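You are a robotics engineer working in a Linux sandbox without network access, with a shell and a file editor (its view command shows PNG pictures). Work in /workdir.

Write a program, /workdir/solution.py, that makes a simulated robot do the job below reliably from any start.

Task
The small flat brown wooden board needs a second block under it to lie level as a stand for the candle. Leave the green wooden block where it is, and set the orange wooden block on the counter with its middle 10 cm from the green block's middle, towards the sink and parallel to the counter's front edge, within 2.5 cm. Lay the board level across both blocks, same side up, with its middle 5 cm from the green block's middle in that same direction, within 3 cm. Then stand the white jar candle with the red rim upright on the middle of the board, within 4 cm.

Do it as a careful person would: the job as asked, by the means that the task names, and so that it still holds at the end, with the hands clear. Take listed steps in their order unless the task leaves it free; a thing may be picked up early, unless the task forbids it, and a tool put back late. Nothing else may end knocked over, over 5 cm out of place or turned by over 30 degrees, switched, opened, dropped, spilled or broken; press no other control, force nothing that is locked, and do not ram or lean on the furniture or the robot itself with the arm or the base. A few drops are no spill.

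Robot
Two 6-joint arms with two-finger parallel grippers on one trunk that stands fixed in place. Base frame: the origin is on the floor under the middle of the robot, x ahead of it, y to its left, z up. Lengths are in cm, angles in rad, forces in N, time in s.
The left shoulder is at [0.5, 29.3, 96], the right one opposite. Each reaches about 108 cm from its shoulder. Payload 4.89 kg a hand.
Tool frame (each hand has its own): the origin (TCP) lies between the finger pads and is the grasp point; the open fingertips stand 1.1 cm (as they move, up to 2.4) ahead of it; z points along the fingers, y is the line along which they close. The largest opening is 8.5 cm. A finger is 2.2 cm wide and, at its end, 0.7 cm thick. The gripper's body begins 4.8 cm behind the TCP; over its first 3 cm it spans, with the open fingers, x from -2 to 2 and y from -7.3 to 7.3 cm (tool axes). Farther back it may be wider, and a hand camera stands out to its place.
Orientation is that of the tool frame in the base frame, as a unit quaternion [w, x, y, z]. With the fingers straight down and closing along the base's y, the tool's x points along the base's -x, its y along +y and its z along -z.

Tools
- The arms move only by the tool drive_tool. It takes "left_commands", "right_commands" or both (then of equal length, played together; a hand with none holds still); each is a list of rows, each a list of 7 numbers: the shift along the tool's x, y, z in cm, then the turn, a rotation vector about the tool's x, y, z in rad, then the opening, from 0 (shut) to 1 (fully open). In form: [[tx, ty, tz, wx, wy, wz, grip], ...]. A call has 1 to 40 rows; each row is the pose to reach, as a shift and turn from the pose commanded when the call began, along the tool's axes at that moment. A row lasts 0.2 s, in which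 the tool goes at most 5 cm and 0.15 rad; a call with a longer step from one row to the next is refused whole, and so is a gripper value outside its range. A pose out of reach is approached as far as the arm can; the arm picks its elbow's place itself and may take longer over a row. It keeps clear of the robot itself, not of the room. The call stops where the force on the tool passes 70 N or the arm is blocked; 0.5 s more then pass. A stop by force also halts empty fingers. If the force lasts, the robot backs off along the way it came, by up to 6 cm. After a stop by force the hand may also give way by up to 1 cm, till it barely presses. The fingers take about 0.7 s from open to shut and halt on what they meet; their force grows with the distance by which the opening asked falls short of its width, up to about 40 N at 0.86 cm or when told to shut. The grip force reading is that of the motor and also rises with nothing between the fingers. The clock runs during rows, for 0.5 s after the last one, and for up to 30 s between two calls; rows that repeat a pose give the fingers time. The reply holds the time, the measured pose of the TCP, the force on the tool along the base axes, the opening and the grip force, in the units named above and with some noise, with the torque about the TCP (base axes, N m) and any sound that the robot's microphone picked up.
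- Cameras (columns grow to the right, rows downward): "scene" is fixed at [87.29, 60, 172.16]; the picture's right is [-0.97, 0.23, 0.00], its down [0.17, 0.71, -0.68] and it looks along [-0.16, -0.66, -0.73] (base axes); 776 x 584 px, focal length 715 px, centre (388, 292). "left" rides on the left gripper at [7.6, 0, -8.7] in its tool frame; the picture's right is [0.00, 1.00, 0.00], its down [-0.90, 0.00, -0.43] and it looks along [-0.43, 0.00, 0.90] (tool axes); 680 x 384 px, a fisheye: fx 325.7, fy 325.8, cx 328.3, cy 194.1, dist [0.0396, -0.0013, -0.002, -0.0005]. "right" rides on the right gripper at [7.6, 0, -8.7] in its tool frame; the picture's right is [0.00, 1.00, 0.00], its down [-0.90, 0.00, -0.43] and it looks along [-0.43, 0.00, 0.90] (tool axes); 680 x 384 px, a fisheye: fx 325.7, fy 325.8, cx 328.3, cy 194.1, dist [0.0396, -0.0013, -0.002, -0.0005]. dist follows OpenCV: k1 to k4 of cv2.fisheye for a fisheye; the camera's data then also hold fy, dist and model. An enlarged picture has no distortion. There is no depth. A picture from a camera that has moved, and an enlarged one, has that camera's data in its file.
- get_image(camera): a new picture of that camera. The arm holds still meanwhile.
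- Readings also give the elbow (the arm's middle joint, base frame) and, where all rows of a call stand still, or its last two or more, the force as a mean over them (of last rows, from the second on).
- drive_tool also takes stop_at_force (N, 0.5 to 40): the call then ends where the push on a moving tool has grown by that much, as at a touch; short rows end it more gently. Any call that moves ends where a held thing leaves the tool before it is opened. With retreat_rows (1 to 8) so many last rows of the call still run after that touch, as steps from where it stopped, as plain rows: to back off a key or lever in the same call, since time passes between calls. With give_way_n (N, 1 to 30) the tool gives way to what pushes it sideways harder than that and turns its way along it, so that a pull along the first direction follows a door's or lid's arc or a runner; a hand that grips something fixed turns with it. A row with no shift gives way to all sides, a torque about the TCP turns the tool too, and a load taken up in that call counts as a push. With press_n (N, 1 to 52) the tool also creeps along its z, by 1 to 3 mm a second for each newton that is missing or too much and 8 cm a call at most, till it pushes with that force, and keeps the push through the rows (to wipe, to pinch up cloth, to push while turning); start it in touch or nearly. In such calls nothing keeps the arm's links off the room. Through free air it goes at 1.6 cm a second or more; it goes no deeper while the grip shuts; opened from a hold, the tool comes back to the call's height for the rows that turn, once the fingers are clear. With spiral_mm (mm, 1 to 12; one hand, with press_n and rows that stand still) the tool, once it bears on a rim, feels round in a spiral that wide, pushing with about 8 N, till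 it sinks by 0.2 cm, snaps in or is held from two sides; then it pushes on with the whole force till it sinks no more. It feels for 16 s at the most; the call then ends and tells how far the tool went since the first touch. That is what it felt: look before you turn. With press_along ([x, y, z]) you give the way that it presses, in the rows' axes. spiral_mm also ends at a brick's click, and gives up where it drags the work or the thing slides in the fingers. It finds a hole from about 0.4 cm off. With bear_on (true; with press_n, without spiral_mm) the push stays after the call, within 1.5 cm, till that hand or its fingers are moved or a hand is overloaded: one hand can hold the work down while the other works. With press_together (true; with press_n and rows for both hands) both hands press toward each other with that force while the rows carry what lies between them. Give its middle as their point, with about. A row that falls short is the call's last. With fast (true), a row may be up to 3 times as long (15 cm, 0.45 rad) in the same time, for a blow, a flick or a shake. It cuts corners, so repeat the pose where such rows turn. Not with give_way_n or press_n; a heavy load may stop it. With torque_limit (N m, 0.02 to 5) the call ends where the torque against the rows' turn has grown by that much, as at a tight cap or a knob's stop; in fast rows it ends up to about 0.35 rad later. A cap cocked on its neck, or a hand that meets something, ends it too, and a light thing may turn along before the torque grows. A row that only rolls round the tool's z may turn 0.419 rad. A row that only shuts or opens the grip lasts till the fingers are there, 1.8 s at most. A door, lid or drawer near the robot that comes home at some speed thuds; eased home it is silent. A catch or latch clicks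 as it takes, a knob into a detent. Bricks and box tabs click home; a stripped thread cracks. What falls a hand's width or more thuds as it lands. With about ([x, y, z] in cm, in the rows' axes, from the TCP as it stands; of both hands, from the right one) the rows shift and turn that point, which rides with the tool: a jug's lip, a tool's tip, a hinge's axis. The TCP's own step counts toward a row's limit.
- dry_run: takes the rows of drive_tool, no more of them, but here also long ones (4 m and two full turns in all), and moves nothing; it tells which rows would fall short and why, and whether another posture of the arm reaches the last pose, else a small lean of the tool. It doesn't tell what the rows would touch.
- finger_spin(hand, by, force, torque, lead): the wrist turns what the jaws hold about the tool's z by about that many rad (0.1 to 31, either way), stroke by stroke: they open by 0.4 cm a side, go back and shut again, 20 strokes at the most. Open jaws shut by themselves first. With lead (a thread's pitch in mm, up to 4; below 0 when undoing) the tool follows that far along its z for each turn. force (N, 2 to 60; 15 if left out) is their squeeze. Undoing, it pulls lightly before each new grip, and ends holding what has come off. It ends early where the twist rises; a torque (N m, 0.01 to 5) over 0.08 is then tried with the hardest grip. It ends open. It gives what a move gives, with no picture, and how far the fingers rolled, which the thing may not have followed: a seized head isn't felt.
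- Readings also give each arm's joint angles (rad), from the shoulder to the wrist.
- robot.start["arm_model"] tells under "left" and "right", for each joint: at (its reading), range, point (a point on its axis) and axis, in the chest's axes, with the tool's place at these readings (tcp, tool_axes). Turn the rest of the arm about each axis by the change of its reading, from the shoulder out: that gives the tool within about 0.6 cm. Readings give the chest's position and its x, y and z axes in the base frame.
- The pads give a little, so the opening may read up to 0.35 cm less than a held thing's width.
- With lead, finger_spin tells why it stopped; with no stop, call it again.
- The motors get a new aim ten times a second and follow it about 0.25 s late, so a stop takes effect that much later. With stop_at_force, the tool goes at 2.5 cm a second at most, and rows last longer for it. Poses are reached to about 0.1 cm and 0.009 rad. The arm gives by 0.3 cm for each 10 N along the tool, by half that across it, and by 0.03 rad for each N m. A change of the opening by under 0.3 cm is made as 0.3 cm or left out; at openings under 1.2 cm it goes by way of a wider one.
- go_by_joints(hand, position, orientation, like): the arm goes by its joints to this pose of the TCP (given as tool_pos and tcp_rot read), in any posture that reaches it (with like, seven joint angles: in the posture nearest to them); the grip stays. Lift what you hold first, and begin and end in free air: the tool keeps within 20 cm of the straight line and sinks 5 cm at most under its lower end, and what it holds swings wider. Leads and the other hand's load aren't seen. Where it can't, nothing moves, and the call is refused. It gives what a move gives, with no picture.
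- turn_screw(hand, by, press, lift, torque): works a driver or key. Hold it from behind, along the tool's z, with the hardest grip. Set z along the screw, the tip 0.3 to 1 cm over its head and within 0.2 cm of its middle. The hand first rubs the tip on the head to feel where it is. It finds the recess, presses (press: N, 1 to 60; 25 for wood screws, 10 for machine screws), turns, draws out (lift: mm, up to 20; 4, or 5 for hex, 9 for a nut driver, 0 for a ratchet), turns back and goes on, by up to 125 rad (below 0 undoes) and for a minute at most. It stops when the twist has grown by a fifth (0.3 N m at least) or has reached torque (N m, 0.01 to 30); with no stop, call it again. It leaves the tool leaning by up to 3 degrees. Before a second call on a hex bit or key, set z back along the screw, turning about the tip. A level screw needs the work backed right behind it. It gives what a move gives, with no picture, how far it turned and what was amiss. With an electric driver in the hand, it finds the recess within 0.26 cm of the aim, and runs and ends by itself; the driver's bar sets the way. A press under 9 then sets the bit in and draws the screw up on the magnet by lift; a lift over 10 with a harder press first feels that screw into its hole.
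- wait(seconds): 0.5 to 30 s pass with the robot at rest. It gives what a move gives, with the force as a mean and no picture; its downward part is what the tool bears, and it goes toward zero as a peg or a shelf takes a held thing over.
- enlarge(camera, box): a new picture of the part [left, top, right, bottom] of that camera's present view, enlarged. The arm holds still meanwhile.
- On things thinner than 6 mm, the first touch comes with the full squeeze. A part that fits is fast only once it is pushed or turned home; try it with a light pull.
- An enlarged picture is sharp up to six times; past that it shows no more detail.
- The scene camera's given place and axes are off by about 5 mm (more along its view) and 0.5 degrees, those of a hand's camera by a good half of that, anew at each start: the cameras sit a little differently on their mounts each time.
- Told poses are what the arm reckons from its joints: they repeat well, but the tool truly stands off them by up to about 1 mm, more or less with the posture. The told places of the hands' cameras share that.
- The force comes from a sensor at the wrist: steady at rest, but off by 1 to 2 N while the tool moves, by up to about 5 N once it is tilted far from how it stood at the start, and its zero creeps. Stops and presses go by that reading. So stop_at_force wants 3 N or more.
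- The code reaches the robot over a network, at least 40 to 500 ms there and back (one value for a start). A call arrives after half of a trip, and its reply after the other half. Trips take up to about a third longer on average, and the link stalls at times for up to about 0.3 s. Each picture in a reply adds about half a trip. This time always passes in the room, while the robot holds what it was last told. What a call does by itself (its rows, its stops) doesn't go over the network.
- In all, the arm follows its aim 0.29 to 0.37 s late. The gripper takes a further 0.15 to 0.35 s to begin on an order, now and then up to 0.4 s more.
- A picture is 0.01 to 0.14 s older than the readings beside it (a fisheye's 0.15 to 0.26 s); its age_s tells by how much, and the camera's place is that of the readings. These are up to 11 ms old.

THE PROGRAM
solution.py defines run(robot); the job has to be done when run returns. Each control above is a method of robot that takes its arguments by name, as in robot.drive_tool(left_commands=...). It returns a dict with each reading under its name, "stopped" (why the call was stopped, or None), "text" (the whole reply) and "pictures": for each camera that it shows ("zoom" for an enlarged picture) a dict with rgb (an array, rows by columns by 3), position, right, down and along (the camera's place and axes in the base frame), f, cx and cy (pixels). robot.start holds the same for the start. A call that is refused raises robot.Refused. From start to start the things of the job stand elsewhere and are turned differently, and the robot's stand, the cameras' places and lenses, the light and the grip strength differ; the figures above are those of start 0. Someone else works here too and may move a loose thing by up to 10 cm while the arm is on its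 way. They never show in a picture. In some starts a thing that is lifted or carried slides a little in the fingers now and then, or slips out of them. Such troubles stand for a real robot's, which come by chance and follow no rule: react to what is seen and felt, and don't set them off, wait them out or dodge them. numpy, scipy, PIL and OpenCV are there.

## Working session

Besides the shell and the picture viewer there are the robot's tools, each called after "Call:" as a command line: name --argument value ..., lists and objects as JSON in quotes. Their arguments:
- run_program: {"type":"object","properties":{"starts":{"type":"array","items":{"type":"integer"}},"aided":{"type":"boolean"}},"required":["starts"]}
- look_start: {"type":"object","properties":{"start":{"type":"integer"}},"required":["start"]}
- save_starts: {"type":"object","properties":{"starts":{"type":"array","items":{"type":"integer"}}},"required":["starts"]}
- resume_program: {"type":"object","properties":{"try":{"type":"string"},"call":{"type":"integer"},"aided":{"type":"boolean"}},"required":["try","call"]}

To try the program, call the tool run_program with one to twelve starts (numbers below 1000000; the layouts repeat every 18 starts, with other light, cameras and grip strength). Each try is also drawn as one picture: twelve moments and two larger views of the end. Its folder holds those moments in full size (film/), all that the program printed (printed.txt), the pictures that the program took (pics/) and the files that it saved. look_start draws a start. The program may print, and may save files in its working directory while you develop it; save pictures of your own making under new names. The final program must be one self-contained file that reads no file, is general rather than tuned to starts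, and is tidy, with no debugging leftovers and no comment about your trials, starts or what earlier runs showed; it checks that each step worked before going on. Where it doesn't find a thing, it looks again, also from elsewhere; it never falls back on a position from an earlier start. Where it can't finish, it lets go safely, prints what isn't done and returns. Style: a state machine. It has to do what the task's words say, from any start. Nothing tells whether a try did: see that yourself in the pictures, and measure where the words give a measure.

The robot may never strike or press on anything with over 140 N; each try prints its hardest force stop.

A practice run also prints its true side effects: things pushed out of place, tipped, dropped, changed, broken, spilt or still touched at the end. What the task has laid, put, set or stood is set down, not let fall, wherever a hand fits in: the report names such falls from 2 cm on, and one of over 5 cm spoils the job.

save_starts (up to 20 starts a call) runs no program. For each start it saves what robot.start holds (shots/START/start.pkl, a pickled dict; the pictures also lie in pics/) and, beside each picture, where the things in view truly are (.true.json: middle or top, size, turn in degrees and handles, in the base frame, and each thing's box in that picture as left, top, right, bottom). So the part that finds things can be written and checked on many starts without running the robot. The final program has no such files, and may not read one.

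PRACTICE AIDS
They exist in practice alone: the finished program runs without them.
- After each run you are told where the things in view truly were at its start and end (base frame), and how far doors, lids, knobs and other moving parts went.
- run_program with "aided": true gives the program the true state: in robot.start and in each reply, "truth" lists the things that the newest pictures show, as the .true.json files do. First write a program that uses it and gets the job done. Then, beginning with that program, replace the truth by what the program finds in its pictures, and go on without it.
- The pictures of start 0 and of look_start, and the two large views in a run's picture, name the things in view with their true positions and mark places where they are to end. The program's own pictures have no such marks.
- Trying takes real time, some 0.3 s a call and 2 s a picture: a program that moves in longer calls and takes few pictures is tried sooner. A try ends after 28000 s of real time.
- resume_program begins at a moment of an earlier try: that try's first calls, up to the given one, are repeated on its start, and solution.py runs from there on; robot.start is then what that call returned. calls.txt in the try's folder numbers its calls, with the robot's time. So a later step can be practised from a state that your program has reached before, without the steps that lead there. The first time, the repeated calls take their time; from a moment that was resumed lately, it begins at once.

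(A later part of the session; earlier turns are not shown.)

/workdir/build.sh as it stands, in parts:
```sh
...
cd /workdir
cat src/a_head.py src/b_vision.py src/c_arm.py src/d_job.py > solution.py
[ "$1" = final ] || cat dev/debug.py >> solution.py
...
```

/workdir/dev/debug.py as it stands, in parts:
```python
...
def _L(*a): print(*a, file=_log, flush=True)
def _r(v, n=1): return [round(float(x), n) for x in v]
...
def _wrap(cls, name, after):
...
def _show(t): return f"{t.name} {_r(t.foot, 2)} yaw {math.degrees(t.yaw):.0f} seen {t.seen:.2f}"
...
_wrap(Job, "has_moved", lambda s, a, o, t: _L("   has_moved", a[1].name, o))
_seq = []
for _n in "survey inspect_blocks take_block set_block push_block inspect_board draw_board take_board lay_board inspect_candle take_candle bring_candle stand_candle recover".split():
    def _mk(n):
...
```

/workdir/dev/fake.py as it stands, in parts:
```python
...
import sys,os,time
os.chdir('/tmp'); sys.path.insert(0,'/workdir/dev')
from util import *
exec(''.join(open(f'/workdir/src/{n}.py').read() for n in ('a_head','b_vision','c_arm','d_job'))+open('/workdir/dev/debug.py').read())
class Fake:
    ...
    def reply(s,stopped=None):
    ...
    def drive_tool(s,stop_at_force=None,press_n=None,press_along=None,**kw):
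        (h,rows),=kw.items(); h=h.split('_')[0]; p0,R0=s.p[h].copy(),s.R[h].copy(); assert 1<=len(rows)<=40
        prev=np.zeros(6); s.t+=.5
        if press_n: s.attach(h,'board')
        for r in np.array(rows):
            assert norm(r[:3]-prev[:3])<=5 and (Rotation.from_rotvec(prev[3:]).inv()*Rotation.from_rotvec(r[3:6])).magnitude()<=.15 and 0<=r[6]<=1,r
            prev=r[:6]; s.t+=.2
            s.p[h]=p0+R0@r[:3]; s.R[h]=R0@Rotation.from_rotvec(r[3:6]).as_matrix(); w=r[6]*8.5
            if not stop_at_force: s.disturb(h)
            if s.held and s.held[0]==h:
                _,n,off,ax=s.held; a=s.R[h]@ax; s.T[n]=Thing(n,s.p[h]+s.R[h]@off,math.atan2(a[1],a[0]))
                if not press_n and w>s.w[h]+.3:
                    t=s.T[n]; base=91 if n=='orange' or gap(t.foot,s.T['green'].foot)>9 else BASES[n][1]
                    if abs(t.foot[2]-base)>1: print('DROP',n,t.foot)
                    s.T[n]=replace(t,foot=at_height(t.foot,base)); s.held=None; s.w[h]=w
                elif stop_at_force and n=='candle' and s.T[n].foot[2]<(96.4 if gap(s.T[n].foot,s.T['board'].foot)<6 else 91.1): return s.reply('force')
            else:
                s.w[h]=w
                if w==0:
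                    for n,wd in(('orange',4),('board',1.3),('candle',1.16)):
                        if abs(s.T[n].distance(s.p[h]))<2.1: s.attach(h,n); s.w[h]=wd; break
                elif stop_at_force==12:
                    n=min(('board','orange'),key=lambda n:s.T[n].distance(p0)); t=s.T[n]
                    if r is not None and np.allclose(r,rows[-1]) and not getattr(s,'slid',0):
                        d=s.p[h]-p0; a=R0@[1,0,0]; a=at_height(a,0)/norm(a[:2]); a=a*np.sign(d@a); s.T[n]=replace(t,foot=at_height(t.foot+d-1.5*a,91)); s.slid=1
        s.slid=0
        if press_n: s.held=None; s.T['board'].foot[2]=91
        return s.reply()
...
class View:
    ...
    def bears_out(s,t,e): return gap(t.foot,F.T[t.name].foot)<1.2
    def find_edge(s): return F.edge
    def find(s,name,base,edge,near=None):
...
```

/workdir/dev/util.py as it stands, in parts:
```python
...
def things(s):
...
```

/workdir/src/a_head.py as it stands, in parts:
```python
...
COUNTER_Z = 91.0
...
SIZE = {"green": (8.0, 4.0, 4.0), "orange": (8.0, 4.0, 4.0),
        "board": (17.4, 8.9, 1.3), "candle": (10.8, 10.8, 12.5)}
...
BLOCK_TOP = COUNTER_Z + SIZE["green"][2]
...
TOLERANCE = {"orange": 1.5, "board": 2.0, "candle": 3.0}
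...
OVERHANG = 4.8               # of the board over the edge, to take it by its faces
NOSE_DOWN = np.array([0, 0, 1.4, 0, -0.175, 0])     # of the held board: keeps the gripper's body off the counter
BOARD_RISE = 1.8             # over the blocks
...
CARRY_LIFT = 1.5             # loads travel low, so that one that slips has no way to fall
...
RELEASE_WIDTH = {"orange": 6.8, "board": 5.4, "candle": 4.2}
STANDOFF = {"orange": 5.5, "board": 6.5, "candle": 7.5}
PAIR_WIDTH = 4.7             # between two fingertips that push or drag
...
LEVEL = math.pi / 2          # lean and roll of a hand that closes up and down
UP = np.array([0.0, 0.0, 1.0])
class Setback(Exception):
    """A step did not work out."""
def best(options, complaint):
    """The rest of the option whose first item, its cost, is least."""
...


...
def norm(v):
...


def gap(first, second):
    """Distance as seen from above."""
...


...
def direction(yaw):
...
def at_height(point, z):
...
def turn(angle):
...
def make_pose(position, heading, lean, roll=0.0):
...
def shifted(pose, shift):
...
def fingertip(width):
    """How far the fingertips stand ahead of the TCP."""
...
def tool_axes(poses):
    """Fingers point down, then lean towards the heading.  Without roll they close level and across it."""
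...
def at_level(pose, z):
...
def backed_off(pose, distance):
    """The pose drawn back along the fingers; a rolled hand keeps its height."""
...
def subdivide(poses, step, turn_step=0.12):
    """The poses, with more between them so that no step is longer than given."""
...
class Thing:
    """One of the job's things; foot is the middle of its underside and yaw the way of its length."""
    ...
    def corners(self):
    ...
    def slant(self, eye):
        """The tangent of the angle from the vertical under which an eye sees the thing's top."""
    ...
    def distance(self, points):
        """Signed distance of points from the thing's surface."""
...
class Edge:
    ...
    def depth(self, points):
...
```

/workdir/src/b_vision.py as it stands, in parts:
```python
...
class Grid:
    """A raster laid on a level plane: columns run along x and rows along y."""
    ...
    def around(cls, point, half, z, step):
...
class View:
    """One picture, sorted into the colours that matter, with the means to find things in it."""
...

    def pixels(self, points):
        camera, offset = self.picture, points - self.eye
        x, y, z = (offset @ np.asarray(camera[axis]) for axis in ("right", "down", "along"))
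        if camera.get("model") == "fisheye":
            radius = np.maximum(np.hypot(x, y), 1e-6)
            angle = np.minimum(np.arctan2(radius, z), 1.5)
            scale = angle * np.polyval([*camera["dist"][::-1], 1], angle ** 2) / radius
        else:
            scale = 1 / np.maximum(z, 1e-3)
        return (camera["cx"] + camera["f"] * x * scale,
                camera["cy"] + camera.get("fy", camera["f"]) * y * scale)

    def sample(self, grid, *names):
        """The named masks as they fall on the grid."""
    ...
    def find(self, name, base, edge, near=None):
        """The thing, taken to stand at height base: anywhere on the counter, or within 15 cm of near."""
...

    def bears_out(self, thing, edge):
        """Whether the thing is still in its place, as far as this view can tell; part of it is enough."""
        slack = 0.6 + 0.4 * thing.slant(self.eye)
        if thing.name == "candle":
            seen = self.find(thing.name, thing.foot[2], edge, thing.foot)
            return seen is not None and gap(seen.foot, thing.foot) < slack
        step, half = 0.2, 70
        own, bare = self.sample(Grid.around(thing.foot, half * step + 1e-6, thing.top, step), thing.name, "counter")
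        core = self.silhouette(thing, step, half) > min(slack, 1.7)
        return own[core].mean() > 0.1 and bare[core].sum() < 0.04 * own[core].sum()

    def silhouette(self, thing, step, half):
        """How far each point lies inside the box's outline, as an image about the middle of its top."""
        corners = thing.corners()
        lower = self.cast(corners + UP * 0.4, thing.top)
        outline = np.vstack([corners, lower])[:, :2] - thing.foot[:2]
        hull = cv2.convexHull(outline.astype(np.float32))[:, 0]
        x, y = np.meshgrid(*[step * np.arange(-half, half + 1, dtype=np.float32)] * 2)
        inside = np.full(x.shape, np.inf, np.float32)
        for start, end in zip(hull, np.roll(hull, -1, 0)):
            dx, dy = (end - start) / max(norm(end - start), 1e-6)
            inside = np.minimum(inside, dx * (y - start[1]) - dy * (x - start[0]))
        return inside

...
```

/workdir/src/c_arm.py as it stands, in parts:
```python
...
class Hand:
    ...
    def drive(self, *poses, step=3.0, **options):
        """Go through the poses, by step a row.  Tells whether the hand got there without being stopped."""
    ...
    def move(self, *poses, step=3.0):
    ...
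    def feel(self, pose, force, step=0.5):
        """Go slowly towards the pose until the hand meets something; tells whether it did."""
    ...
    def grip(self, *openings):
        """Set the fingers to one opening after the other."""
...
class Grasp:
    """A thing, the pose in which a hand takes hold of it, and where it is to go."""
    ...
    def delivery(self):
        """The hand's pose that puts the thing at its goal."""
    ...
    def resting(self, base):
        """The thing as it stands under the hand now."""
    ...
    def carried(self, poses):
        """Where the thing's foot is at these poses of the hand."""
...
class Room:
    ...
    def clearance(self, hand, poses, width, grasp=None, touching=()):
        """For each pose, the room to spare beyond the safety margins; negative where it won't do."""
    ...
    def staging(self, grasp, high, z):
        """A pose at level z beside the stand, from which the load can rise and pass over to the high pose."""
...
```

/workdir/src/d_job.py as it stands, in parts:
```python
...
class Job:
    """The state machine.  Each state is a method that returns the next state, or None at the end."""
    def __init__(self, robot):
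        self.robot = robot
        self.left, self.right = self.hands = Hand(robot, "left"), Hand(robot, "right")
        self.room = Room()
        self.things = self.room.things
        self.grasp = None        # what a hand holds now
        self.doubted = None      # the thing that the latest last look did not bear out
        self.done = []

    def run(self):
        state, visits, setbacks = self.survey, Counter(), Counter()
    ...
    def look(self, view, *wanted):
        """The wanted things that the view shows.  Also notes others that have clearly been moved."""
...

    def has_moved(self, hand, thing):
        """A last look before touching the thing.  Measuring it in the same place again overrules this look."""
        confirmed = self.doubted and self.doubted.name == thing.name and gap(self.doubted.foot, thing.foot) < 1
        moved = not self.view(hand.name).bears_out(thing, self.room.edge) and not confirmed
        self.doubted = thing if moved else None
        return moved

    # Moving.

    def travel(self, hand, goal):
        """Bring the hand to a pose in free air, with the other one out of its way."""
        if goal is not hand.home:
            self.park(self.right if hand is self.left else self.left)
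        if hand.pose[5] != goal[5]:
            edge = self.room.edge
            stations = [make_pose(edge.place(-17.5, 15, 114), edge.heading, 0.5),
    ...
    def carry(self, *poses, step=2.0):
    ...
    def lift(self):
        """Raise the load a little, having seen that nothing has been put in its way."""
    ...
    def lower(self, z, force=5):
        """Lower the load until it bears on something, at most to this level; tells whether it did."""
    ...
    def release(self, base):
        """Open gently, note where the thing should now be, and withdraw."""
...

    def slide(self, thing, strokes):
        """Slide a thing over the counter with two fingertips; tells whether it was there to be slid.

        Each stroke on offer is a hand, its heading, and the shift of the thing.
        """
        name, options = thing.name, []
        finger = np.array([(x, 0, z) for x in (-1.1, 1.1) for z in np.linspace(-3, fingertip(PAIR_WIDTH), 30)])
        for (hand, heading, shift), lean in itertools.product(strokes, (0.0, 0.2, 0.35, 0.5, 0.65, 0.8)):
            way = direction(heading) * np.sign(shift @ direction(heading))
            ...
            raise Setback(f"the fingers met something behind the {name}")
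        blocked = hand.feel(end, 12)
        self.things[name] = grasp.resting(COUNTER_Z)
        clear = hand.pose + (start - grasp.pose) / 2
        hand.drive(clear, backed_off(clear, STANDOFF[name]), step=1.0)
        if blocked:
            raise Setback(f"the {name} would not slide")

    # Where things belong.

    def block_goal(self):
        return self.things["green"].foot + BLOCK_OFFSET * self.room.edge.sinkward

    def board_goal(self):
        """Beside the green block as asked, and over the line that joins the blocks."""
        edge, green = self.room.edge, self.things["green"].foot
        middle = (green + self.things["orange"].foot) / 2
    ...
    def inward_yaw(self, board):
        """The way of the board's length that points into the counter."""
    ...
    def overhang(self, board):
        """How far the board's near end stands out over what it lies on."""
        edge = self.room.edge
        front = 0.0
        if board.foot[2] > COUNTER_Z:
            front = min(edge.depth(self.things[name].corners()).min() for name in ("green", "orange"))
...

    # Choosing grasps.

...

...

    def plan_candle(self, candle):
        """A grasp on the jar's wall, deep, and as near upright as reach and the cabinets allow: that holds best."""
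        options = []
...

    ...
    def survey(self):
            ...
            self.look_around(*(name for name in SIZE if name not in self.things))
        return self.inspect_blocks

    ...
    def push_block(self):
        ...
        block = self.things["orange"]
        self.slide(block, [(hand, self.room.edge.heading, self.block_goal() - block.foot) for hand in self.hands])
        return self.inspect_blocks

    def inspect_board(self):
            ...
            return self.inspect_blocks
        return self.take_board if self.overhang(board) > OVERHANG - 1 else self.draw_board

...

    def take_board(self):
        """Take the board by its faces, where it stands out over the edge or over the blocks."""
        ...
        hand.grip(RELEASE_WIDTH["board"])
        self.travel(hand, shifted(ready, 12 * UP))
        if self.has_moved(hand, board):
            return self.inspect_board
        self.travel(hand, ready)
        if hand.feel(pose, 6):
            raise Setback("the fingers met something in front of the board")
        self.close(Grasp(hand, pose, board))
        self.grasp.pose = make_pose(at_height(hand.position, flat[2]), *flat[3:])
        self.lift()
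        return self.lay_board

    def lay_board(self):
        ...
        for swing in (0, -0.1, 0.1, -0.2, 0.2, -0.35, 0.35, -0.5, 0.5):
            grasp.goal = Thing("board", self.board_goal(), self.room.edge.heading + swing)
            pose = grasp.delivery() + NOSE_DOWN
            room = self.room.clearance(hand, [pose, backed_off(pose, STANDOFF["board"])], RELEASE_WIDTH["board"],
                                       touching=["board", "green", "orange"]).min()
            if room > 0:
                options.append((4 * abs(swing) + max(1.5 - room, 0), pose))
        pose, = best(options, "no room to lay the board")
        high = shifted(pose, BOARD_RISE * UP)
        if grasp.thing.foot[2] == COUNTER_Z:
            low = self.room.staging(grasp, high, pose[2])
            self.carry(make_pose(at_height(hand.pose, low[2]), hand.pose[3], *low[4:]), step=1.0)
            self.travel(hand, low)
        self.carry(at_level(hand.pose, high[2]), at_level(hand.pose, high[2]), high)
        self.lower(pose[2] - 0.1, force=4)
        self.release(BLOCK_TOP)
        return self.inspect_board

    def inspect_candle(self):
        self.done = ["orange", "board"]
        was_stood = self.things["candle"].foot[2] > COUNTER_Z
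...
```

```bash
cd /workdir && cat > dev/edit.py <<'P'
def sub(path, old, new):
    path='/workdir/'+path; s=open(path).read(); assert s.count(old)==1, (path, s.count(old), old); open(path,'w').write(s.replace(old,new))
def between(path, first, last, new):
    """replace from the start of `first` up to (not including) `last`"""
    path='/workdir/'+path; s=open(path).read(); i=s.index(first); j=s.index(last,i); open(path,'w').write(s[:i]+new+s[j:])
P
python3 - <<'P'
import sys; sys.path.insert(0,'/workdir/dev')
from edit import *
b='src/b_vision.py'; d='src/d_job.py'
between(b,'    def bears_out(','    def silhouette(','''    def bears_out(self, thing, edge):
        """Whether the thing is still in its place, as far as this view can tell; part of it is enough."""
        if self.eye[2] < thing.top + 3:
            return True
        if thing.name == "candle":
            seen = self.find(thing.name, thing.foot[2], edge, thing.foot)
            return seen is not None and gap(seen.foot, thing.foot) < 1 + 0.4 * thing.slant(self.eye)
        step, half = 0.2, 70
        own, bare = self.sample(Grid.around(thing.foot, half * step + 1e-6, thing.top, step), thing.name, "counter")
        core = self.silhouette(thing, step, half) > min(1.2 + 0.3 * thing.slant(self.eye), 1.7)
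        return own[core].mean() > 0.1 and bare[core].sum() < 0.1 * own[core].sum()

''')
sub(b,'''    def pixels(self, points):''','''    def swing(self, rotation, pivot):
        """Reckon from now on as if the world had been turned about the pivot: a tilted thing can be made level."""
        self.eye = pivot + rotation @ (self.eye - pivot)
        self.picture = self.picture | {axis: rotation @ self.picture[axis] for axis in ("right", "down", "along")}

    def pixels(self, points):''')
sub(d,'''        self.done = []

    def run''','''        self.scene_error = None  # how far off the scene camera sees the blocks
        self.done = []

    def run''')
between(d,'''        confirmed = self.doubted''','''    # Moving.''','''        if self.doubted and self.doubted.name == thing.name and gap(self.doubted.foot, thing.foot) < 1:
            return False
        if self.view(hand.name).bears_out(thing, self.room.edge):
            return False
        self.doubted = thing
        return True

    def align_scene(self):
        """Compare where the scene camera sees the blocks with where they were measured."""
        view, errors = self.view("scene"), []
        self.look(view)
        for block in (self.things["green"], self.things["orange"]):
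            seen = view.find(block.name, COUNTER_Z, self.room.edge, block.foot)
            if seen and seen.seen > 0.85:
                errors.append(seen.foot - block.foot)
        if errors:
            self.scene_error = np.mean(errors, 0)

    def board_has_slid(self):
        """Check the held board against the blocks by the scene camera, and note where it now lies in the fingers."""
        if self.scene_error is None:
            return False
        grasp, pose, view = self.grasp, self.grasp.hand.pose, self.view("scene")
        expected = grasp.carried(pose) + self.scene_error
        view.swing(tool_axes(make_pose(pose[:3], pose[3], LEVEL, LEVEL)) @ tool_axes(pose).T, expected)
        seen = view.find("board", expected[2], self.room.edge, expected)
        if not seen or seen.seen < 0.7 or not 0.6 < gap(seen.foot, expected) < 5:
            return False
        shift = turn(grasp.pose[3] - pose[3]) @ (seen.foot - expected)
        grasp.thing = replace(grasp.thing, foot=grasp.thing.foot + shift)
        return True

''')
between(d,'''    def slide(self''','''    # Where things belong.''','''    def slide(self, grasp, start, end):
        """Put two fingertips down behind a thing and slide it over the counter, unless it has been moved."""
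        hand, thing = grasp.hand, grasp.thing
        hover = backed_off(start, STANDOFF[thing.name])
        hand.grip(PAIR_WIDTH)
        self.travel(hand, hover)
        if self.has_moved(hand, thing):
            return
        met = hand.feel(start, 5) and hand.pose[2] > start[2] + 0.4
        if met or self.has_moved(hand, thing):
            hand.move(hover, step=1.0)
            return
        blocked = hand.feel(end, 12)
        self.things[thing.name] = grasp.resting(COUNTER_Z)
        clear = hand.pose + (start - grasp.pose) / 2
        hand.drive(clear, backed_off(clear, STANDOFF[thing.name]), step=1.0)
        if blocked:
            raise Setback(f"the {thing.name} would not slide")

''')
between(d,'''        """How far the board's near end''','''    # Choosing grasps.''','''        """How far a finger can go under the board's near end, where it stands out over what it lies on."""
        edge = self.room.edge
        front, askew = 0.0, self.inward_yaw(board) - edge.heading
        if board.foot[2] > COUNTER_Z:
            front = min(edge.depth(self.things[name].corners()).min() for name in ("green", "orange"))
        return (front - edge.depth(board.foot) - 1.1 * abs(math.sin(askew))) / math.cos(askew) + SIZE["board"][0] / 2

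''')
sub(d,'''    def plan_candle(''','''    def slides(self, thing, hand, heading, shift):
        """The ways, with their costs, in which two fingertips can slide the thing by this shift."""
        name, options = thing.name, []
        way = direction(heading) * np.sign(shift @ direction(heading))
        finger = np.array([(x, 0, z) for x in (-1.1, 1.1) for z in np.linspace(-3, fingertip(PAIR_WIDTH), 30)])
        for lean in (0.0, 0.2, 0.35, 0.5, 0.62, 0.72):
            outline = finger @ tool_axes(make_pose(UP, heading, lean)).T
            z = COUNTER_Z + 0.3 * SIZE[name][2] - outline[:, 2].min()
            behind = (outline[outline[:, 2] + z < thing.top] @ way).max() + ((thing.corners() - thing.foot) @ way).max()
            grasp = Grasp(hand, make_pose(at_height(thing.foot - behind * way, z), heading, lean), thing)
            start, end = shifted(grasp.pose, -1.5 * way), shifted(grasp.pose, shift)
            free = [backed_off(start, STANDOFF[name]), start, backed_off(end, STANDOFF[name])]
            room = min(self.room.clearance(hand, free, PAIR_WIDTH, touching=[name]).min(),
                       self.room.clearance(hand, subdivide([grasp.pose, end], 1.5), PAIR_WIDTH, grasp).min())
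            if room > -0.5:
                skew = math.acos(min(1, shift @ way / norm(shift)))
                options.append((lean + 4 * max(-room, 0) + 3 * skew + 0.01 * gap(hand.pose, start), grasp, start, end))
        return options

    def draws(self, board):
        """The ways to draw the board out over the edge, along its length or a little aslant."""
        edge, yaw = self.room.edge, self.inward_yaw(board)
        if abs(yaw - edge.heading) > MAX_ASKEW:
            return []
        to_go = (OVERHANG - self.overhang(board)) * math.cos(yaw - edge.heading)
        ways = [direction(yaw + skew) for skew in (0, -0.12, 0.12, -0.24, 0.24)]
        return [option for way in ways
                for option in self.slides(board, self.left, yaw, -to_go * way / (way @ edge.inward))]

    def plan_drag(self, board):
        """Where to press on the board, and the nearest place to drag it to from which it can be drawn."""
        edge, yaw, options = self.room.edge, self.inward_yaw(board), []
        for nearer, aside in itertools.product((-6, 0, 5, 10, 15), (0, 3, -3, 6, -6, 9, 12, 15)):
            goal = Thing("board", board.foot - nearer * edge.inward + aside * edge.sinkward, edge.heading)
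            if edge.depth(goal.corners()).min() < 1 or not self.draws(goal):
                continue
            for hand, forward, lean in itertools.product(self.hands, (0, 3, 6), (0.2, 0.45, 0.65)):
                spot = at_height(board.foot - forward * direction(yaw), board.top + 2.3)
                grasp = Grasp(hand, make_pose(spot, yaw, lean), board, goal)
                way = subdivide([backed_off(grasp.pose, STANDOFF["board"]), grasp.pose, grasp.delivery()], 1.5)
                room = self.room.clearance(hand, way, PAIR_WIDTH, grasp).min()
                if room > -0.5:
                    options.append((0.2 * abs(nearer - 6) + (0.5 + 0.1 * forward) * abs(aside) + 0.3 * forward
                                    + 2 * lean + 6 * max(-room, 0), grasp))
        return best(options, "no way to bring the board to the edge")[0]

    def plan_candle(''')
between(d,'''        self.slide(block, [(hand''','''        return self.inspect_blocks''','''        options = [option for hand in self.hands
                   for option in self.slides(block, hand, self.room.edge.heading, self.block_goal() - block.foot)]
        self.slide(*best(options, "no way to push the orange block"))
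''')
between(d,'''        return self.take_board if self.overhang''','''    def take_board(''','''        square = abs(self.inward_yaw(board) - self.room.edge.heading) < MAX_ASKEW
        return self.take_board if square and self.overhang(board) > OVERHANG - 1 else self.draw_board

    def draw_board(self):
        """Hook the fingertips behind the board and draw it out over the edge."""
        options = self.draws(self.things["board"])
        if not options:
            return self.drag_board
        self.slide(*best(options, "no way to draw the board"))
        return self.inspect_board

    def drag_board(self):
        """Press the fingertips on a board that lies too far back, askew or behind something, and drag it clear."""
        board = self.things["board"]
        grasp = self.plan_drag(board)
        hand = grasp.hand
        hand.grip(PAIR_WIDTH)
        self.travel(hand, backed_off(grasp.pose, STANDOFF["board"]))
        if self.has_moved(hand, board):
            return self.inspect_board
        if not hand.feel(shifted(grasp.pose, -0.7 * UP), 5, step=0.4):
            raise Setback("the fingers did not find the board's top")
        grasp.pose = hand.pose
        hand.drive(grasp.delivery(), step=1.0, press_n=10, press_along=(-UP @ hand.axes).tolist())
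        self.things["board"] = grasp.resting(COUNTER_Z)
        hand.drive(shifted(hand.pose, STANDOFF["board"] * UP), step=1.0)
        return self.inspect_board

''')
sub(d,'''        self.travel(hand, shifted(ready, 12 * UP))
''','''        self.travel(hand, shifted(ready, 12 * UP))
        if board.foot[2] == COUNTER_Z:
            self.align_scene()
            if gap(self.things["orange"].foot, self.block_goal()) > TOLERANCE["orange"]:
                return self.inspect_blocks
''')
sub(d,'''        self.grasp.pose = make_pose(at_height(hand.position, flat[2]), *flat[3:])
        self.lift()
''','''        self.grasp.pose = make_pose(at_height(hand.position, flat[2]), *flat[3:])
        self.carry(shifted(hand.pose, CARRY_LIFT * UP), step=0.75)
''')
between(d,'''            grasp.goal = Thing("board", self.board_goal()''','''        self.release(BLOCK_TOP)''','''            goal = Thing("board", self.board_goal(), self.room.edge.heading + swing)
            pose = replace(grasp, goal=goal).delivery() + NOSE_DOWN
            room = self.room.clearance(hand, [pose, backed_off(pose, STANDOFF["board"])], RELEASE_WIDTH["board"],
                                       touching=["board", "green", "orange"]).min()
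            if room > 0:
                options.append((4 * abs(swing) + max(1.5 - room, 0), goal, pose))
        grasp.goal, pose = best(options, "no room to lay the board")
        if grasp.thing.foot[2] == COUNTER_Z:
            low = self.room.staging(grasp, shifted(pose, BOARD_RISE * UP), pose[2])
            self.carry(make_pose(at_height(hand.pose, low[2]), hand.pose[3], *low[4:]), step=1.0)
            self.travel(hand, low)
        for _ in range(3):
            pose = grasp.delivery() + NOSE_DOWN
            risen = at_level(hand.pose, pose[2] + BOARD_RISE)
            self.carry(risen, risen, at_level(pose, risen[2]))
            self.lower(pose[2] - 0.1, force=4)
            if not self.board_has_slid():
                break
''')
sub('src/a_head.py','''NOSE_DOWN =''','''MAX_ASKEW = 0.45             # of the board against the way into the counter, for the same
NOSE_DOWN =''')
sub('dev/debug.py','inspect_board draw_board','inspect_board draw_board drag_board')
sub('dev/debug.py','''_seq = []''','''_wrap(Job, "align_scene", lambda s, a, o, t: _L("   scene_error", s.scene_error))
_bhs = Job.board_has_slid
def _bhs2(self):
    f = View.find
    def g(v, *a):
        o = f(v, *a); _L("   in hand", o and _show(o), "expected", _r(a[3], 2), "error", _r(self.scene_error, 2)); return o
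    View.find = g
    try: return _bhs(self)
    finally: View.find = f
Job.board_has_slid = _bhs2
_seq = []''')
f='dev/fake.py'
sub(f,'''    def find_edge(s)''','''    def swing(s,*a): pass
    def find_edge(s)''')
sub(f,'''                elif stop_at_force==12:''','''                elif stop_at_force==5 and abs(s.T['board'].distance(s.p[h])-2.2)<.2 and s.p[h][2]>94.3 and s.p[h][2]<94.6 and _seq[-1]=='drag_board': return s.reply('force')
                elif stop_at_force==12:''')
P
python3 dev/fake.py 0 71 p | paste - - | grep -v "done.*None" | awk '{$1=$1};1' | cut -c1-220 | grep -n "" | awk -F: '{print}' | cut -d: -f2- | awk 'length>0' | grep -v "The job is done" | head -40
```

```text
0 drag_board: the fingers did not find the board's top drag_board: the fingers did not find the board's top
drag_board: the fingers did not find the board's top drag_board: the fingers did not find the board's top
Not done: lay the board, stand the candle. orange [ 0.1 10.4 0. ] board [ 9.5 31.1 0. ] candle [ 1. -31.4 0. ] T 185 cpu 22 25 lean ('r', 0.4) [('board', [7.0, 38.0])]
3 drag_board: the fingers did not find the board's top drag_board: the fingers did not find the board's top
drag_board: the fingers did not find the board's top drag_board: the fingers did not find the board's top
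Not done: lay the board, stand the candle. orange [-0.1 10.1 0. ] board [15.8 12. 0. ] candle [ 8.6 -31.8 0. ] T 149 cpu 23 27 lean ('r', 0.2) [('orange', [3.0, 2.0]), ('board', [6.0, 27.0])]
6 drag_board: the fingers did not find the board's top drag_board: the fingers did not find the board's top
drag_board: the fingers did not find the board's top drag_board: the fingers did not find the board's top
Not done: lay the board, stand the candle. orange [-0.1 10.1 0. ] board [15.7 25.6 0. ] candle [ 3. -21. 0.] T 162 cpu 30 27 lean ('l', 0.4) [('orange', [-8.0, -8.0]), ('board', [18.0, 44.0])]
8 take_block: no way to take the orange block take_block: no way to take the orange block
take_block: no way to take the orange block take_block: no way to take the orange block
14 drag_board: the fingers did not find the board's top drag_board: the fingers did not find the board's top
drag_board: the fingers did not find the board's top drag_board: the fingers did not find the board's top
Not done: lay the board, stand the candle. orange [ 0.2 10.5 0. ] board [-12.4 17.9 0. ] candle [-20.6 -30.9 0. ] T 148 cpu 9 25 lean ('l', 0.55) [('board', [-8.0, 40.0])]
19 take_block: no way to take the orange block take_block: no way to take the orange block
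take_block: no way to take the orange block take_block: no way to take the orange block
31 drag_board: the fingers did not find the board's top drag_board: the fingers did not find the board's top
drag_board: the fingers did not find the board's top drag_board: the fingers did not find the board's top
Not done: lay the board, stand the candle. orange [-0.1 10. 0. ] board [ 9.6 18.3 0. ] candle [-16.3 -12.5 0. ] T 159 cpu 14 23 lean ('l', 0.55) [('board', [14.0, 24.0])]
42 drag_board: the fingers did not find the board's top drag_board: the fingers did not find the board's top
drag_board: the fingers did not find the board's top drag_board: the fingers did not find the board's top
Not done: lay the board, stand the candle. orange [ 0.2 10.1 0. ] board [14.3 19.5 0. ] candle [ 3. -21. 0.] T 153 cpu 16 25 lean ('l', 0.4) [('board', [16.0, 38.0])]
45 drag_board: the fingers did not find the board's top drag_board: the fingers did not find the board's top
drag_board: the fingers did not find the board's top drag_board: the fingers did not find the board's top
Not done: lay the board, stand the candle. orange [-0.2 10.1 0. ] board [19.8 37.7 0. ] candle [ -6.4 -17.5 0. ] T 161 cpu 18 27 lean ('l', 0.0) [('orange', [-12.0, 23.0]), ('board', [18.0, 41.0])]
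57 drag_board: the fingers did not find the board's top drag_board: the fingers did not find the board's top
drag_board: the fingers did not find the board's top drag_board: the fingers did not find the board's top
Not done: lay the board, stand the candle. orange [ 0. 10. 0.] board [25. 17.4 0. ] candle [ 8.6 -31.8 0. ] T 148 cpu 16 25 lean ('r', 0.2) [('board', [15.0, 32.0])]
60 take_block: no way to take the orange block take_block: no way to take the orange block
take_block: no way to take the orange block take_block: no way to take the orange block
```

```bash
cd /workdir && wc -l src/*.py dev/*.py && cat build.sh && cat src/a_head.py src/b_vision.py
```

```text
  203 src/a_head.py
  213 src/b_vision.py
  238 src/c_arm.py
  591 src/d_job.py
  114 dev/base.py
   67 dev/debug.py
   22 dev/e1.py
   45 dev/e2.py
   51 dev/e3.py
   15 dev/e4.py
    5 dev/edit.py
   76 dev/fake.py
   16 dev/mont.py
   18 dev/runs.py
   11 dev/t2.py
    8 dev/t3.py
   13 dev/t4.py
   17 dev/tarm.py
   15 dev/tbias.py
   15 dev/tcand.py
   11 dev/trad.py
   24 dev/tvis.py
   33 dev/util.py
   18 dev/vmask.py
   31 dev/x_candle.py
 1870 total
#!/bin/sh
cd /workdir
cat src/a_head.py src/b_vision.py src/c_arm.py src/d_job.py > solution.py
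[ "$1" = final ] || cat dev/debug.py >> solution.py
python -m py_compile solution.py && wc -l solution.py
"""Build a stand from two blocks and a board, and put the jar candle on it.

The orange block is pinched across its width.  The board is wider than the jaws, so it is drawn over the
counter's front edge and taken by its faces.  The jar is wider too and is carried by its wall.
Lengths are in cm and angles in rad, in the robot's base frame.  A pose is the six numbers x, y, z,
heading, lean and roll; see tool_axes.
"""
import itertools
import math
from collections import Counter
from dataclasses import dataclass, replace

import cv2
import numpy as np
from scipy.sparse import coo_matrix
from scipy.sparse.csgraph import dijkstra
from scipy.spatial.transform import Rotation

# The room.
COUNTER_Z = 91.0
CABINET_Z = 129.5            # underside of the wall cabinets
CABINET_DEPTH = 30.0         # their doors, from the counter's front edge
EDGE_TRIM = 0.1              # metal strip in front of the yellow top

# The things: length, width and height.
SIZE = {"green": (8.0, 4.0, 4.0), "orange": (8.0, 4.0, 4.0),
        "board": (17.4, 8.9, 1.3), "candle": (10.8, 10.8, 12.5)}
RIM_RADIUS = 5.3
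BLOCK_TOP = COUNTER_Z + SIZE["green"][2]
STAND_TOP = BLOCK_TOP + SIZE["board"][2]

# The job.
BLOCK_OFFSET, BOARD_OFFSET = 10.0, 5.0
TOLERANCE = {"orange": 1.5, "board": 2.0, "candle": 3.0}
BASES = {"green": [COUNTER_Z], "orange": [COUNTER_Z],
         "board": [COUNTER_Z, BLOCK_TOP], "candle": [COUNTER_Z, STAND_TOP]}
OVERHANG = 4.8               # of the board over the edge, to take it by its faces
MAX_ASKEW = 0.45             # of the board against the way into the counter, for the same
NOSE_DOWN = np.array([0, 0, 1.4, 0, -0.175, 0])     # of the held board: keeps the gripper's body off the counter
BOARD_RISE = 1.8             # over the blocks
CANDLE_RISES = (3.5, 2.8, 2.0)                      # over the board
CARRY_LIFT = 1.5             # loads travel low, so that one that slips has no way to fall
MAX_VISITS = 9               # to any one state
MAX_REPEATS = 3              # of any one setback

# The hand.
FULL_WIDTH = 8.5
HOLDING_WIDTH = {"orange": (3.3, 5.8), "board": (0.8, 1.9), "candle": (0.2, 2.0)}
RELEASE_WIDTH = {"orange": 6.8, "board": 5.4, "candle": 4.2}
STANDOFF = {"orange": 5.5, "board": 6.5, "candle": 7.5}
PAIR_WIDTH = 4.7             # between two fingertips that push or drag
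CAMERA = np.array([7.6, 0.0, -8.7])
LEVEL = math.pi / 2          # lean and roll of a hand that closes up and down

UP = np.array([0.0, 0.0, 1.0])


class Setback(Exception):
    """A step did not work out."""


def best(options, complaint):
    """The rest of the option whose first item, its cost, is least."""
    cost, *choice = min(options, key=lambda option: option[0], default=[np.inf])
    if not np.isfinite(cost):
        raise Setback(complaint)
    return choice


# ---------------------------------------------------------------- geometry

def norm(v):
    return float(np.linalg.norm(v))


def gap(first, second):
    """Distance as seen from above."""
    return norm(first[:2] - second[:2])


def wrap(angle, period=2 * math.pi):
    return (angle + period / 2) % period - period / 2


def direction(yaw):
    return np.array([math.cos(yaw), math.sin(yaw), 0.0])


def at_height(point, z):
    return np.array([point[0], point[1], z])


def turn(angle):
    return Rotation.from_rotvec(angle * UP).as_matrix()


def make_pose(position, heading, lean, roll=0.0):
    return np.array([*position, heading, lean, roll], float)


def shifted(pose, shift):
    return pose + np.concatenate([shift, np.zeros(3)])


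def fingertip(width):
    """How far the fingertips stand ahead of the TCP."""
    return 2.4 - 1.3 * (width / FULL_WIDTH) ** 2


def tool_axes(poses):
    """Fingers point down, then lean towards the heading.  Without roll they close level and across it."""
    return Rotation.from_euler("ZYZ", poses[..., 3:] * [1, -1, 1] + [0, math.pi, 0]).as_matrix()


def at_level(pose, z):
    return make_pose(at_height(pose, z), *pose[3:])


def backed_off(pose, distance):
    """The pose drawn back along the fingers; a rolled hand keeps its height."""
    return shifted(pose, -distance * (direction(pose[3]) if pose[5] else tool_axes(pose)[:, 2]))


def subdivide(poses, step, turn_step=0.12):
    """The poses, with more between them so that no step is longer than given."""
    fine = [poses[0]]
    for start, end in zip(poses, poses[1:]):
        count = max(norm((end - start)[:3]) / step, np.abs(end - start)[3:].sum() / turn_step, 1)
        fine.extend(np.linspace(start, end, math.ceil(count) + 1)[1:])
    return np.array(fine)


@dataclass
class Thing:
    """One of the job's things; foot is the middle of its underside and yaw the way of its length."""
    name: str
    foot: np.ndarray
    yaw: float = 0.0
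    seen: float = 1.0

    @property
    def top(self):
        return self.foot[2] + SIZE[self.name][2]

    def corners(self):
        length, width, _ = SIZE[self.name]
        along, across = direction(self.yaw) * length / 2, direction(self.yaw + math.pi / 2) * width / 2
        return self.foot + np.array([along + across, along - across, -along - across, -along + across])

    def slant(self, eye):
        """The tangent of the angle from the vertical under which an eye sees the thing's top."""
        return gap(self.foot, eye) / max(eye[2] - self.top, 1e-3)

    def skin(self):
        """Points spread over the thing's sides."""
        if self.name == "candle":
            outline = [self.foot + SIZE["candle"][0] / 2 * direction(a) for a in np.radians(range(0, 360, 24))]
        else:
            corners = self.corners()
            outline = np.linspace(corners, np.roll(corners, 1, 0), 5, endpoint=False).reshape(-1, 3)
        return np.vstack([outline, outline + SIZE[self.name][2] * UP])

    def distance(self, points):
        """Signed distance of points from the thing's surface."""
        length, width, height = SIZE[self.name]
        offset = points - self.foot
        above = np.abs(offset[..., 2] - height / 2) - height / 2
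        if self.name == "candle":
            return box_distance(np.hypot(offset[..., 0], offset[..., 1]) - width / 2, above)
        return box_distance(np.abs(offset @ direction(self.yaw)) - length / 2,
                            np.abs(offset @ direction(self.yaw + math.pi / 2)) - width / 2, above)


def box_distance(*gaps):
    """Signed distance from a box, given the gap to it along each of its axes."""
    gaps = np.array(gaps)
    return np.sqrt((np.maximum(gaps, 0) ** 2).sum(0)) + np.minimum(gaps.max(0), 0)


@dataclass
class Edge:
    """The counter's front edge; heading points into the counter, and the sink lies to the left of that."""
    point: np.ndarray
    heading: float

    @property
    def inward(self):
        return direction(self.heading)

    @property
    def sinkward(self):
        return direction(self.heading + math.pi / 2)

    def depth(self, points):
        return (points - self.point) @ self.inward

    def along(self, points):
        return (points - self.point) @ self.sinkward

    def place(self, depth, along, z):
        return at_height(self.point + depth * self.inward + along * self.sinkward, z)


# ------------------------------------------------------------------ vision

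class Grid:
    """A raster laid on a level plane: columns run along x and rows along y."""

    def __init__(self, low, high, z, step):
        self.low, self.z, self.step = np.array(low[:2], float), z, step
        x, y = np.meshgrid(np.arange(low[0], high[0], step), np.arange(low[1], high[1], step))
        self.points = np.stack([x, y, np.full_like(x, z)], -1)

    @classmethod
    def around(cls, point, half, z, step):
        return cls(point[:2] - half, point[:2] + half, z, step)

    @classmethod
    def workspace(cls, z, step):
        return cls((40, -75), (125, 65), z, step)

    def point(self, column, row):
        return at_height(self.low + self.step * np.array([column, row]), self.z)


class View:
    """One picture, sorted into the colours that matter, with the means to find things in it."""

    def __init__(self, picture):
        self.picture = picture
        self.eye = np.asarray(picture["position"], float)
        rgb = cv2.GaussianBlur(picture["rgb"].astype(np.float32), (0, 0), 0.7)
        red, green, blue = rgb[..., 0], rgb[..., 1], rgb[..., 2]
        hue = (green - blue) / np.maximum(red - blue, 1)
        saturation = (red - blue) / np.maximum(red, 1)
        # Bright colours come out paler and yellower, so the limits follow the brightness.
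        yellow = hue > 0.48 + 0.12 * (np.maximum(red - 100, 0) / 155) ** 1.5
        vivid = saturation > 0.90 - 0.0013 * red
        yellow &= ~((red > 248) & (saturation > 0.62) & (hue < 0.72))
        warm = ~yellow & (hue > 0.2) & (red > 30)
        masks = {
            "counter": yellow & (hue < 1.05) & (saturation > 0.62 - 0.0016 * red) & (red > 30),
            "orange": warm & vivid,
            "board": warm & ~vivid & (saturation > 0.56 - 0.0017 * red),
            "green": (green > 1.15 * red + 2) & (green > 1.6 * blue + 4),
            "reddish": (hue < 0.44) & (saturation > 0.2),
            "redness": np.log((red + 8) / (green + 8)),
            "picture": np.ones(red.shape, bool),
        }
        self.masks = {name: mask.astype(np.float32) for name, mask in masks.items()}

    def swing(self, rotation, pivot):
        """Reckon from now on as if the world had been turned about the pivot: a tilted thing can be made level."""
        self.eye = pivot + rotation @ (self.eye - pivot)
        self.picture = self.picture | {axis: rotation @ self.picture[axis] for axis in ("right", "down", "along")}

    def pixels(self, points):
        camera, offset = self.picture, points - self.eye
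        x, y, z = (offset @ np.asarray(camera[axis]) for axis in ("right", "down", "along"))
        if camera.get("model") == "fisheye":
            radius = np.maximum(np.hypot(x, y), 1e-6)
            angle = np.minimum(np.arctan2(radius, z), 1.5)
            scale = angle * np.polyval([*camera["dist"][::-1], 1], angle ** 2) / radius
        else:
            scale = 1 / np.maximum(z, 1e-3)
        return (camera["cx"] + camera["f"] * x * scale,
                camera["cy"] + camera.get("fy", camera["f"]) * y * scale)

    def sample(self, grid, *names):
        """The named masks as they fall on the grid."""
        u, v = (np.clip(c, -10, 5000).astype(np.float32) for c in self.pixels(grid.points))
        return [cv2.remap(self.masks[name], u, v, cv2.INTER_LINEAR) for name in names]

    def cast(self, points, z):
        """Where the lines of sight through the points meet a level plane."""
        ray = points - self.eye
        return self.eye + ray * ((z - self.eye[2]) / ray[..., 2])[..., None]

    def find_edge(self):
        """Fit a line to where the yellow top begins, seen from the robot."""
        grid = Grid.workspace(COUNTER_Z, 0.2)
        top, shown = self.sample(grid, "counter", "picture")
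        solid = cv2.morphologyEx((top > 0.5).astype(np.uint8), cv2.MORPH_OPEN, np.ones((5, 11), np.uint8))
        rows = np.arange(len(solid))
        first = solid.argmax(1)
        valid = (first > 5) & (shown[rows, np.maximum(first - 5, 0)] > 0.9)
        x, y = grid.points[rows, first][valid, :2].T
        best = np.zeros(0, bool)
        for i, j in itertools.combinations(range(0, len(x), 20), 2):
            slope = (x[j] - x[i]) / (y[j] - y[i])
            near = np.abs(x[i] + slope * (y - y[i]) - x) < 0.4
            if abs(slope) < 0.6 and near.sum() > best.sum():
                best = near
        if best.sum() * grid.step < 25:
            return None
        slope, start = np.polyfit(y[best], x[best], 1)
        return Edge(np.array([start - grid.step / 2 - EDGE_TRIM, 0.0, COUNTER_Z]), -math.atan(slope))

    def find(self, name, base, edge, near=None):
        """The thing, taken to stand at height base: anywhere on the counter, or within 15 cm of near."""
        top = base + SIZE[name][2]
        if self.eye[2] < top + 3:
            return None
        grid = Grid.workspace(top, 0.4) if near is None else Grid.around(near, 24, top, 0.4)
        colour = self.red_lines(grid) if name == "candle" else self.sample(grid, name)[0]
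        depth = edge.depth(grid.points)
        colour *= (depth > (-3 if name == "candle" else -0.5)) & (depth < 52)
        if name == "candle":
            likeness, fit = self.ring_match(colour, grid.step), self.fit_rim
        else:
            size = int(SIZE[name][1] / grid.step) | 1
            likeness, fit = cv2.blur(colour, (size, size)), self.fit_box
        found = []
        for _ in range(3):
            _, peak, _, spot = cv2.minMaxLoc(likeness)
            if peak < 0.2:
                break
            found.append(fit(name, at_height(grid.point(*spot), base)))
            cv2.circle(likeness, spot, int(0.7 * SIZE[name][0] / grid.step), 0, -1)
        found = [thing for thing in found if thing and -1 < edge.depth(thing.foot) < 48
                 and (near is None or gap(thing.foot, near) < 15)]
        return max(found, key=lambda thing: thing.seen, default=None)

    def bears_out(self, thing, edge):
        """Whether the thing is still in its place, as far as this view can tell; part of it is enough."""
        if self.eye[2] < thing.top + 3:
            return True
        if thing.name == "candle":
            seen = self.find(thing.name, thing.foot[2], edge, thing.foot)
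            return seen is not None and gap(seen.foot, thing.foot) < 1 + 0.4 * thing.slant(self.eye)
        step, half = 0.2, 70
        own, bare = self.sample(Grid.around(thing.foot, half * step + 1e-6, thing.top, step), thing.name, "counter")
        core = self.silhouette(thing, step, half) > min(1.2 + 0.3 * thing.slant(self.eye), 1.7)
        return own[core].mean() > 0.1 and bare[core].sum() < 0.1 * own[core].sum()

    def silhouette(self, thing, step, half):
        """How far each point lies inside the box's outline, as an image about the middle of its top."""
        corners = thing.corners()
        lower = self.cast(corners + UP * 0.4, thing.top)
        outline = np.vstack([corners, lower])[:, :2] - thing.foot[:2]
        hull = cv2.convexHull(outline.astype(np.float32))[:, 0]
        x, y = np.meshgrid(*[step * np.arange(-half, half + 1, dtype=np.float32)] * 2)
        inside = np.full(x.shape, np.inf, np.float32)
        for start, end in zip(hull, np.roll(hull, -1, 0)):
            dx, dy = (end - start) / max(norm(end - start), 1e-6)
            inside = np.minimum(inside, dx * (y - start[1]) - dy * (x - start[0]))
        return inside

    def fit_box(self, name, foot):
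        """Place the box's outline so that it covers its own colour and none of the bare counter."""
        length, width, height = SIZE[name]
        thing = Thing(name, foot)
        slant = gap(foot, self.eye) / (self.eye[2] - foot[2])
        reach = math.hypot(length, width) / 2 + min(height * slant, 12) + 1.5
        for step, search, turns in ((0.4, 0.5 * length, np.radians(np.arange(-90, 90, 6))),
                                    (0.2, 1.6, np.radians(np.arange(-8, 9, 2))),
                                    (0.1, 1.2, np.radians(np.arange(-2, 3, 1)))):
            half, slack = int(reach / step), int(search / step)
            grid = Grid.around(thing.foot, (half + slack) * step + 1e-6, thing.top, step)
            own, bare = self.sample(grid, name, "counter")
            evidence = 1.05 * own - bare - 0.05
            shapes = [np.clip((self.silhouette(replace(thing, yaw=thing.yaw + t), step, half) + 0.1) / 0.5, 0, 1)
                      for t in turns]
            area = np.mean([shape.sum() for shape in shapes])
            scores = np.array([cv2.matchTemplate(evidence, shape, cv2.TM_CCORR) for shape in shapes]) / area
            k, rows, columns = np.nonzero(scores >= scores.max() - 0.003)
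            spread = step * math.hypot(np.ptp(rows), np.ptp(columns))
            if np.ptp(turns[k]) > 1.0:
                k = k[:1]
            thing = Thing(name, at_height(grid.point(columns.mean() + half, rows.mean() + half), foot[2]),
                          wrap(thing.yaw + turns[k].mean(), math.pi))
        own, bare = self.sample(Grid.around(thing.foot, half * step + 1e-6, thing.top, step), name, "counter")
        inside = self.silhouette(thing, step, half)
        core, halo = inside > 0.5, (inside < -0.4) & (inside > -1.2)
        seen, misfit = own[core].mean(), bare[core].mean() + own[halo].mean() / 2
        if seen < 0.3 or misfit > 0.15 or spread > 1.2:
            return None
        return replace(thing, seen=float(seen - misfit))

    def red_lines(self, grid):
        """Where the grid crosses something red and narrow."""
        redness, reddish = self.sample(grid, "redness", "reddish")
        size = int(2.0 / grid.step) | 1
        ridge = cv2.morphologyEx(redness, cv2.MORPH_TOPHAT, np.ones((size, size), np.uint8))
        nearby = cv2.dilate(ridge, np.ones((size // 2, size // 2), np.uint8))
        return ((ridge > 0.1) & (ridge > 0.6 * nearby) & (reddish > 0.4)).astype(np.float32)

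    @staticmethod
    def ring_match(red, step):
        """How much of a rim-sized red ring, with no red just inside it, lies about each point."""
        half = int(RIM_RADIUS / step) + 3
        radius = step * np.hypot(*np.mgrid[-half:half + 1, -half:half + 1])
        ring, inner = np.abs(radius - RIM_RADIUS) < 0.4, np.abs(radius - 0.7 * RIM_RADIUS) < 0.6
        kernel = (ring / ring.sum() - inner / inner.sum()).astype(np.float32)
        return cv2.filter2D(cv2.dilate(red, np.ones((2, 2))), -1, kernel, borderType=cv2.BORDER_CONSTANT)

    def fit_rim(self, name, foot):
        """Fit a circle to the red rim; it has its true size only if the jar stands upright at that height."""
        grid = Grid.around(foot, 8, foot[2] + SIZE[name][2] - 0.1, 0.1)
        points = grid.points[self.red_lines(grid) > 0][:, :2]
        middle, radius = foot[:2], RIM_RADIUS
        for band in (1.0, 0.8, 0.6, 0.5):
            rim = points[np.abs(np.linalg.norm(points - middle, axis=1) - radius) < band]
            if len(rim) < 60:
                return None
            fit = np.linalg.lstsq(np.column_stack([2 * rim, np.ones(len(rim))]), (rim ** 2).sum(1), rcond=None)[0]
            middle, radius = fit[:2], math.sqrt(fit[2] + fit[:2] @ fit[:2])
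        offset = rim - middle
        true = np.abs(np.linalg.norm(offset, axis=1) - radius) < 0.15
        sectors = np.histogram(np.arctan2(offset[true, 1], offset[true, 0]), 36, (-math.pi, math.pi))[0]
        seen = float((sectors > 5).mean())
        if seen < 0.5 or abs(radius - RIM_RADIUS) > 0.35:
            return None
        return Thing(name, at_height(middle, foot[2]), 0.0, seen)
```

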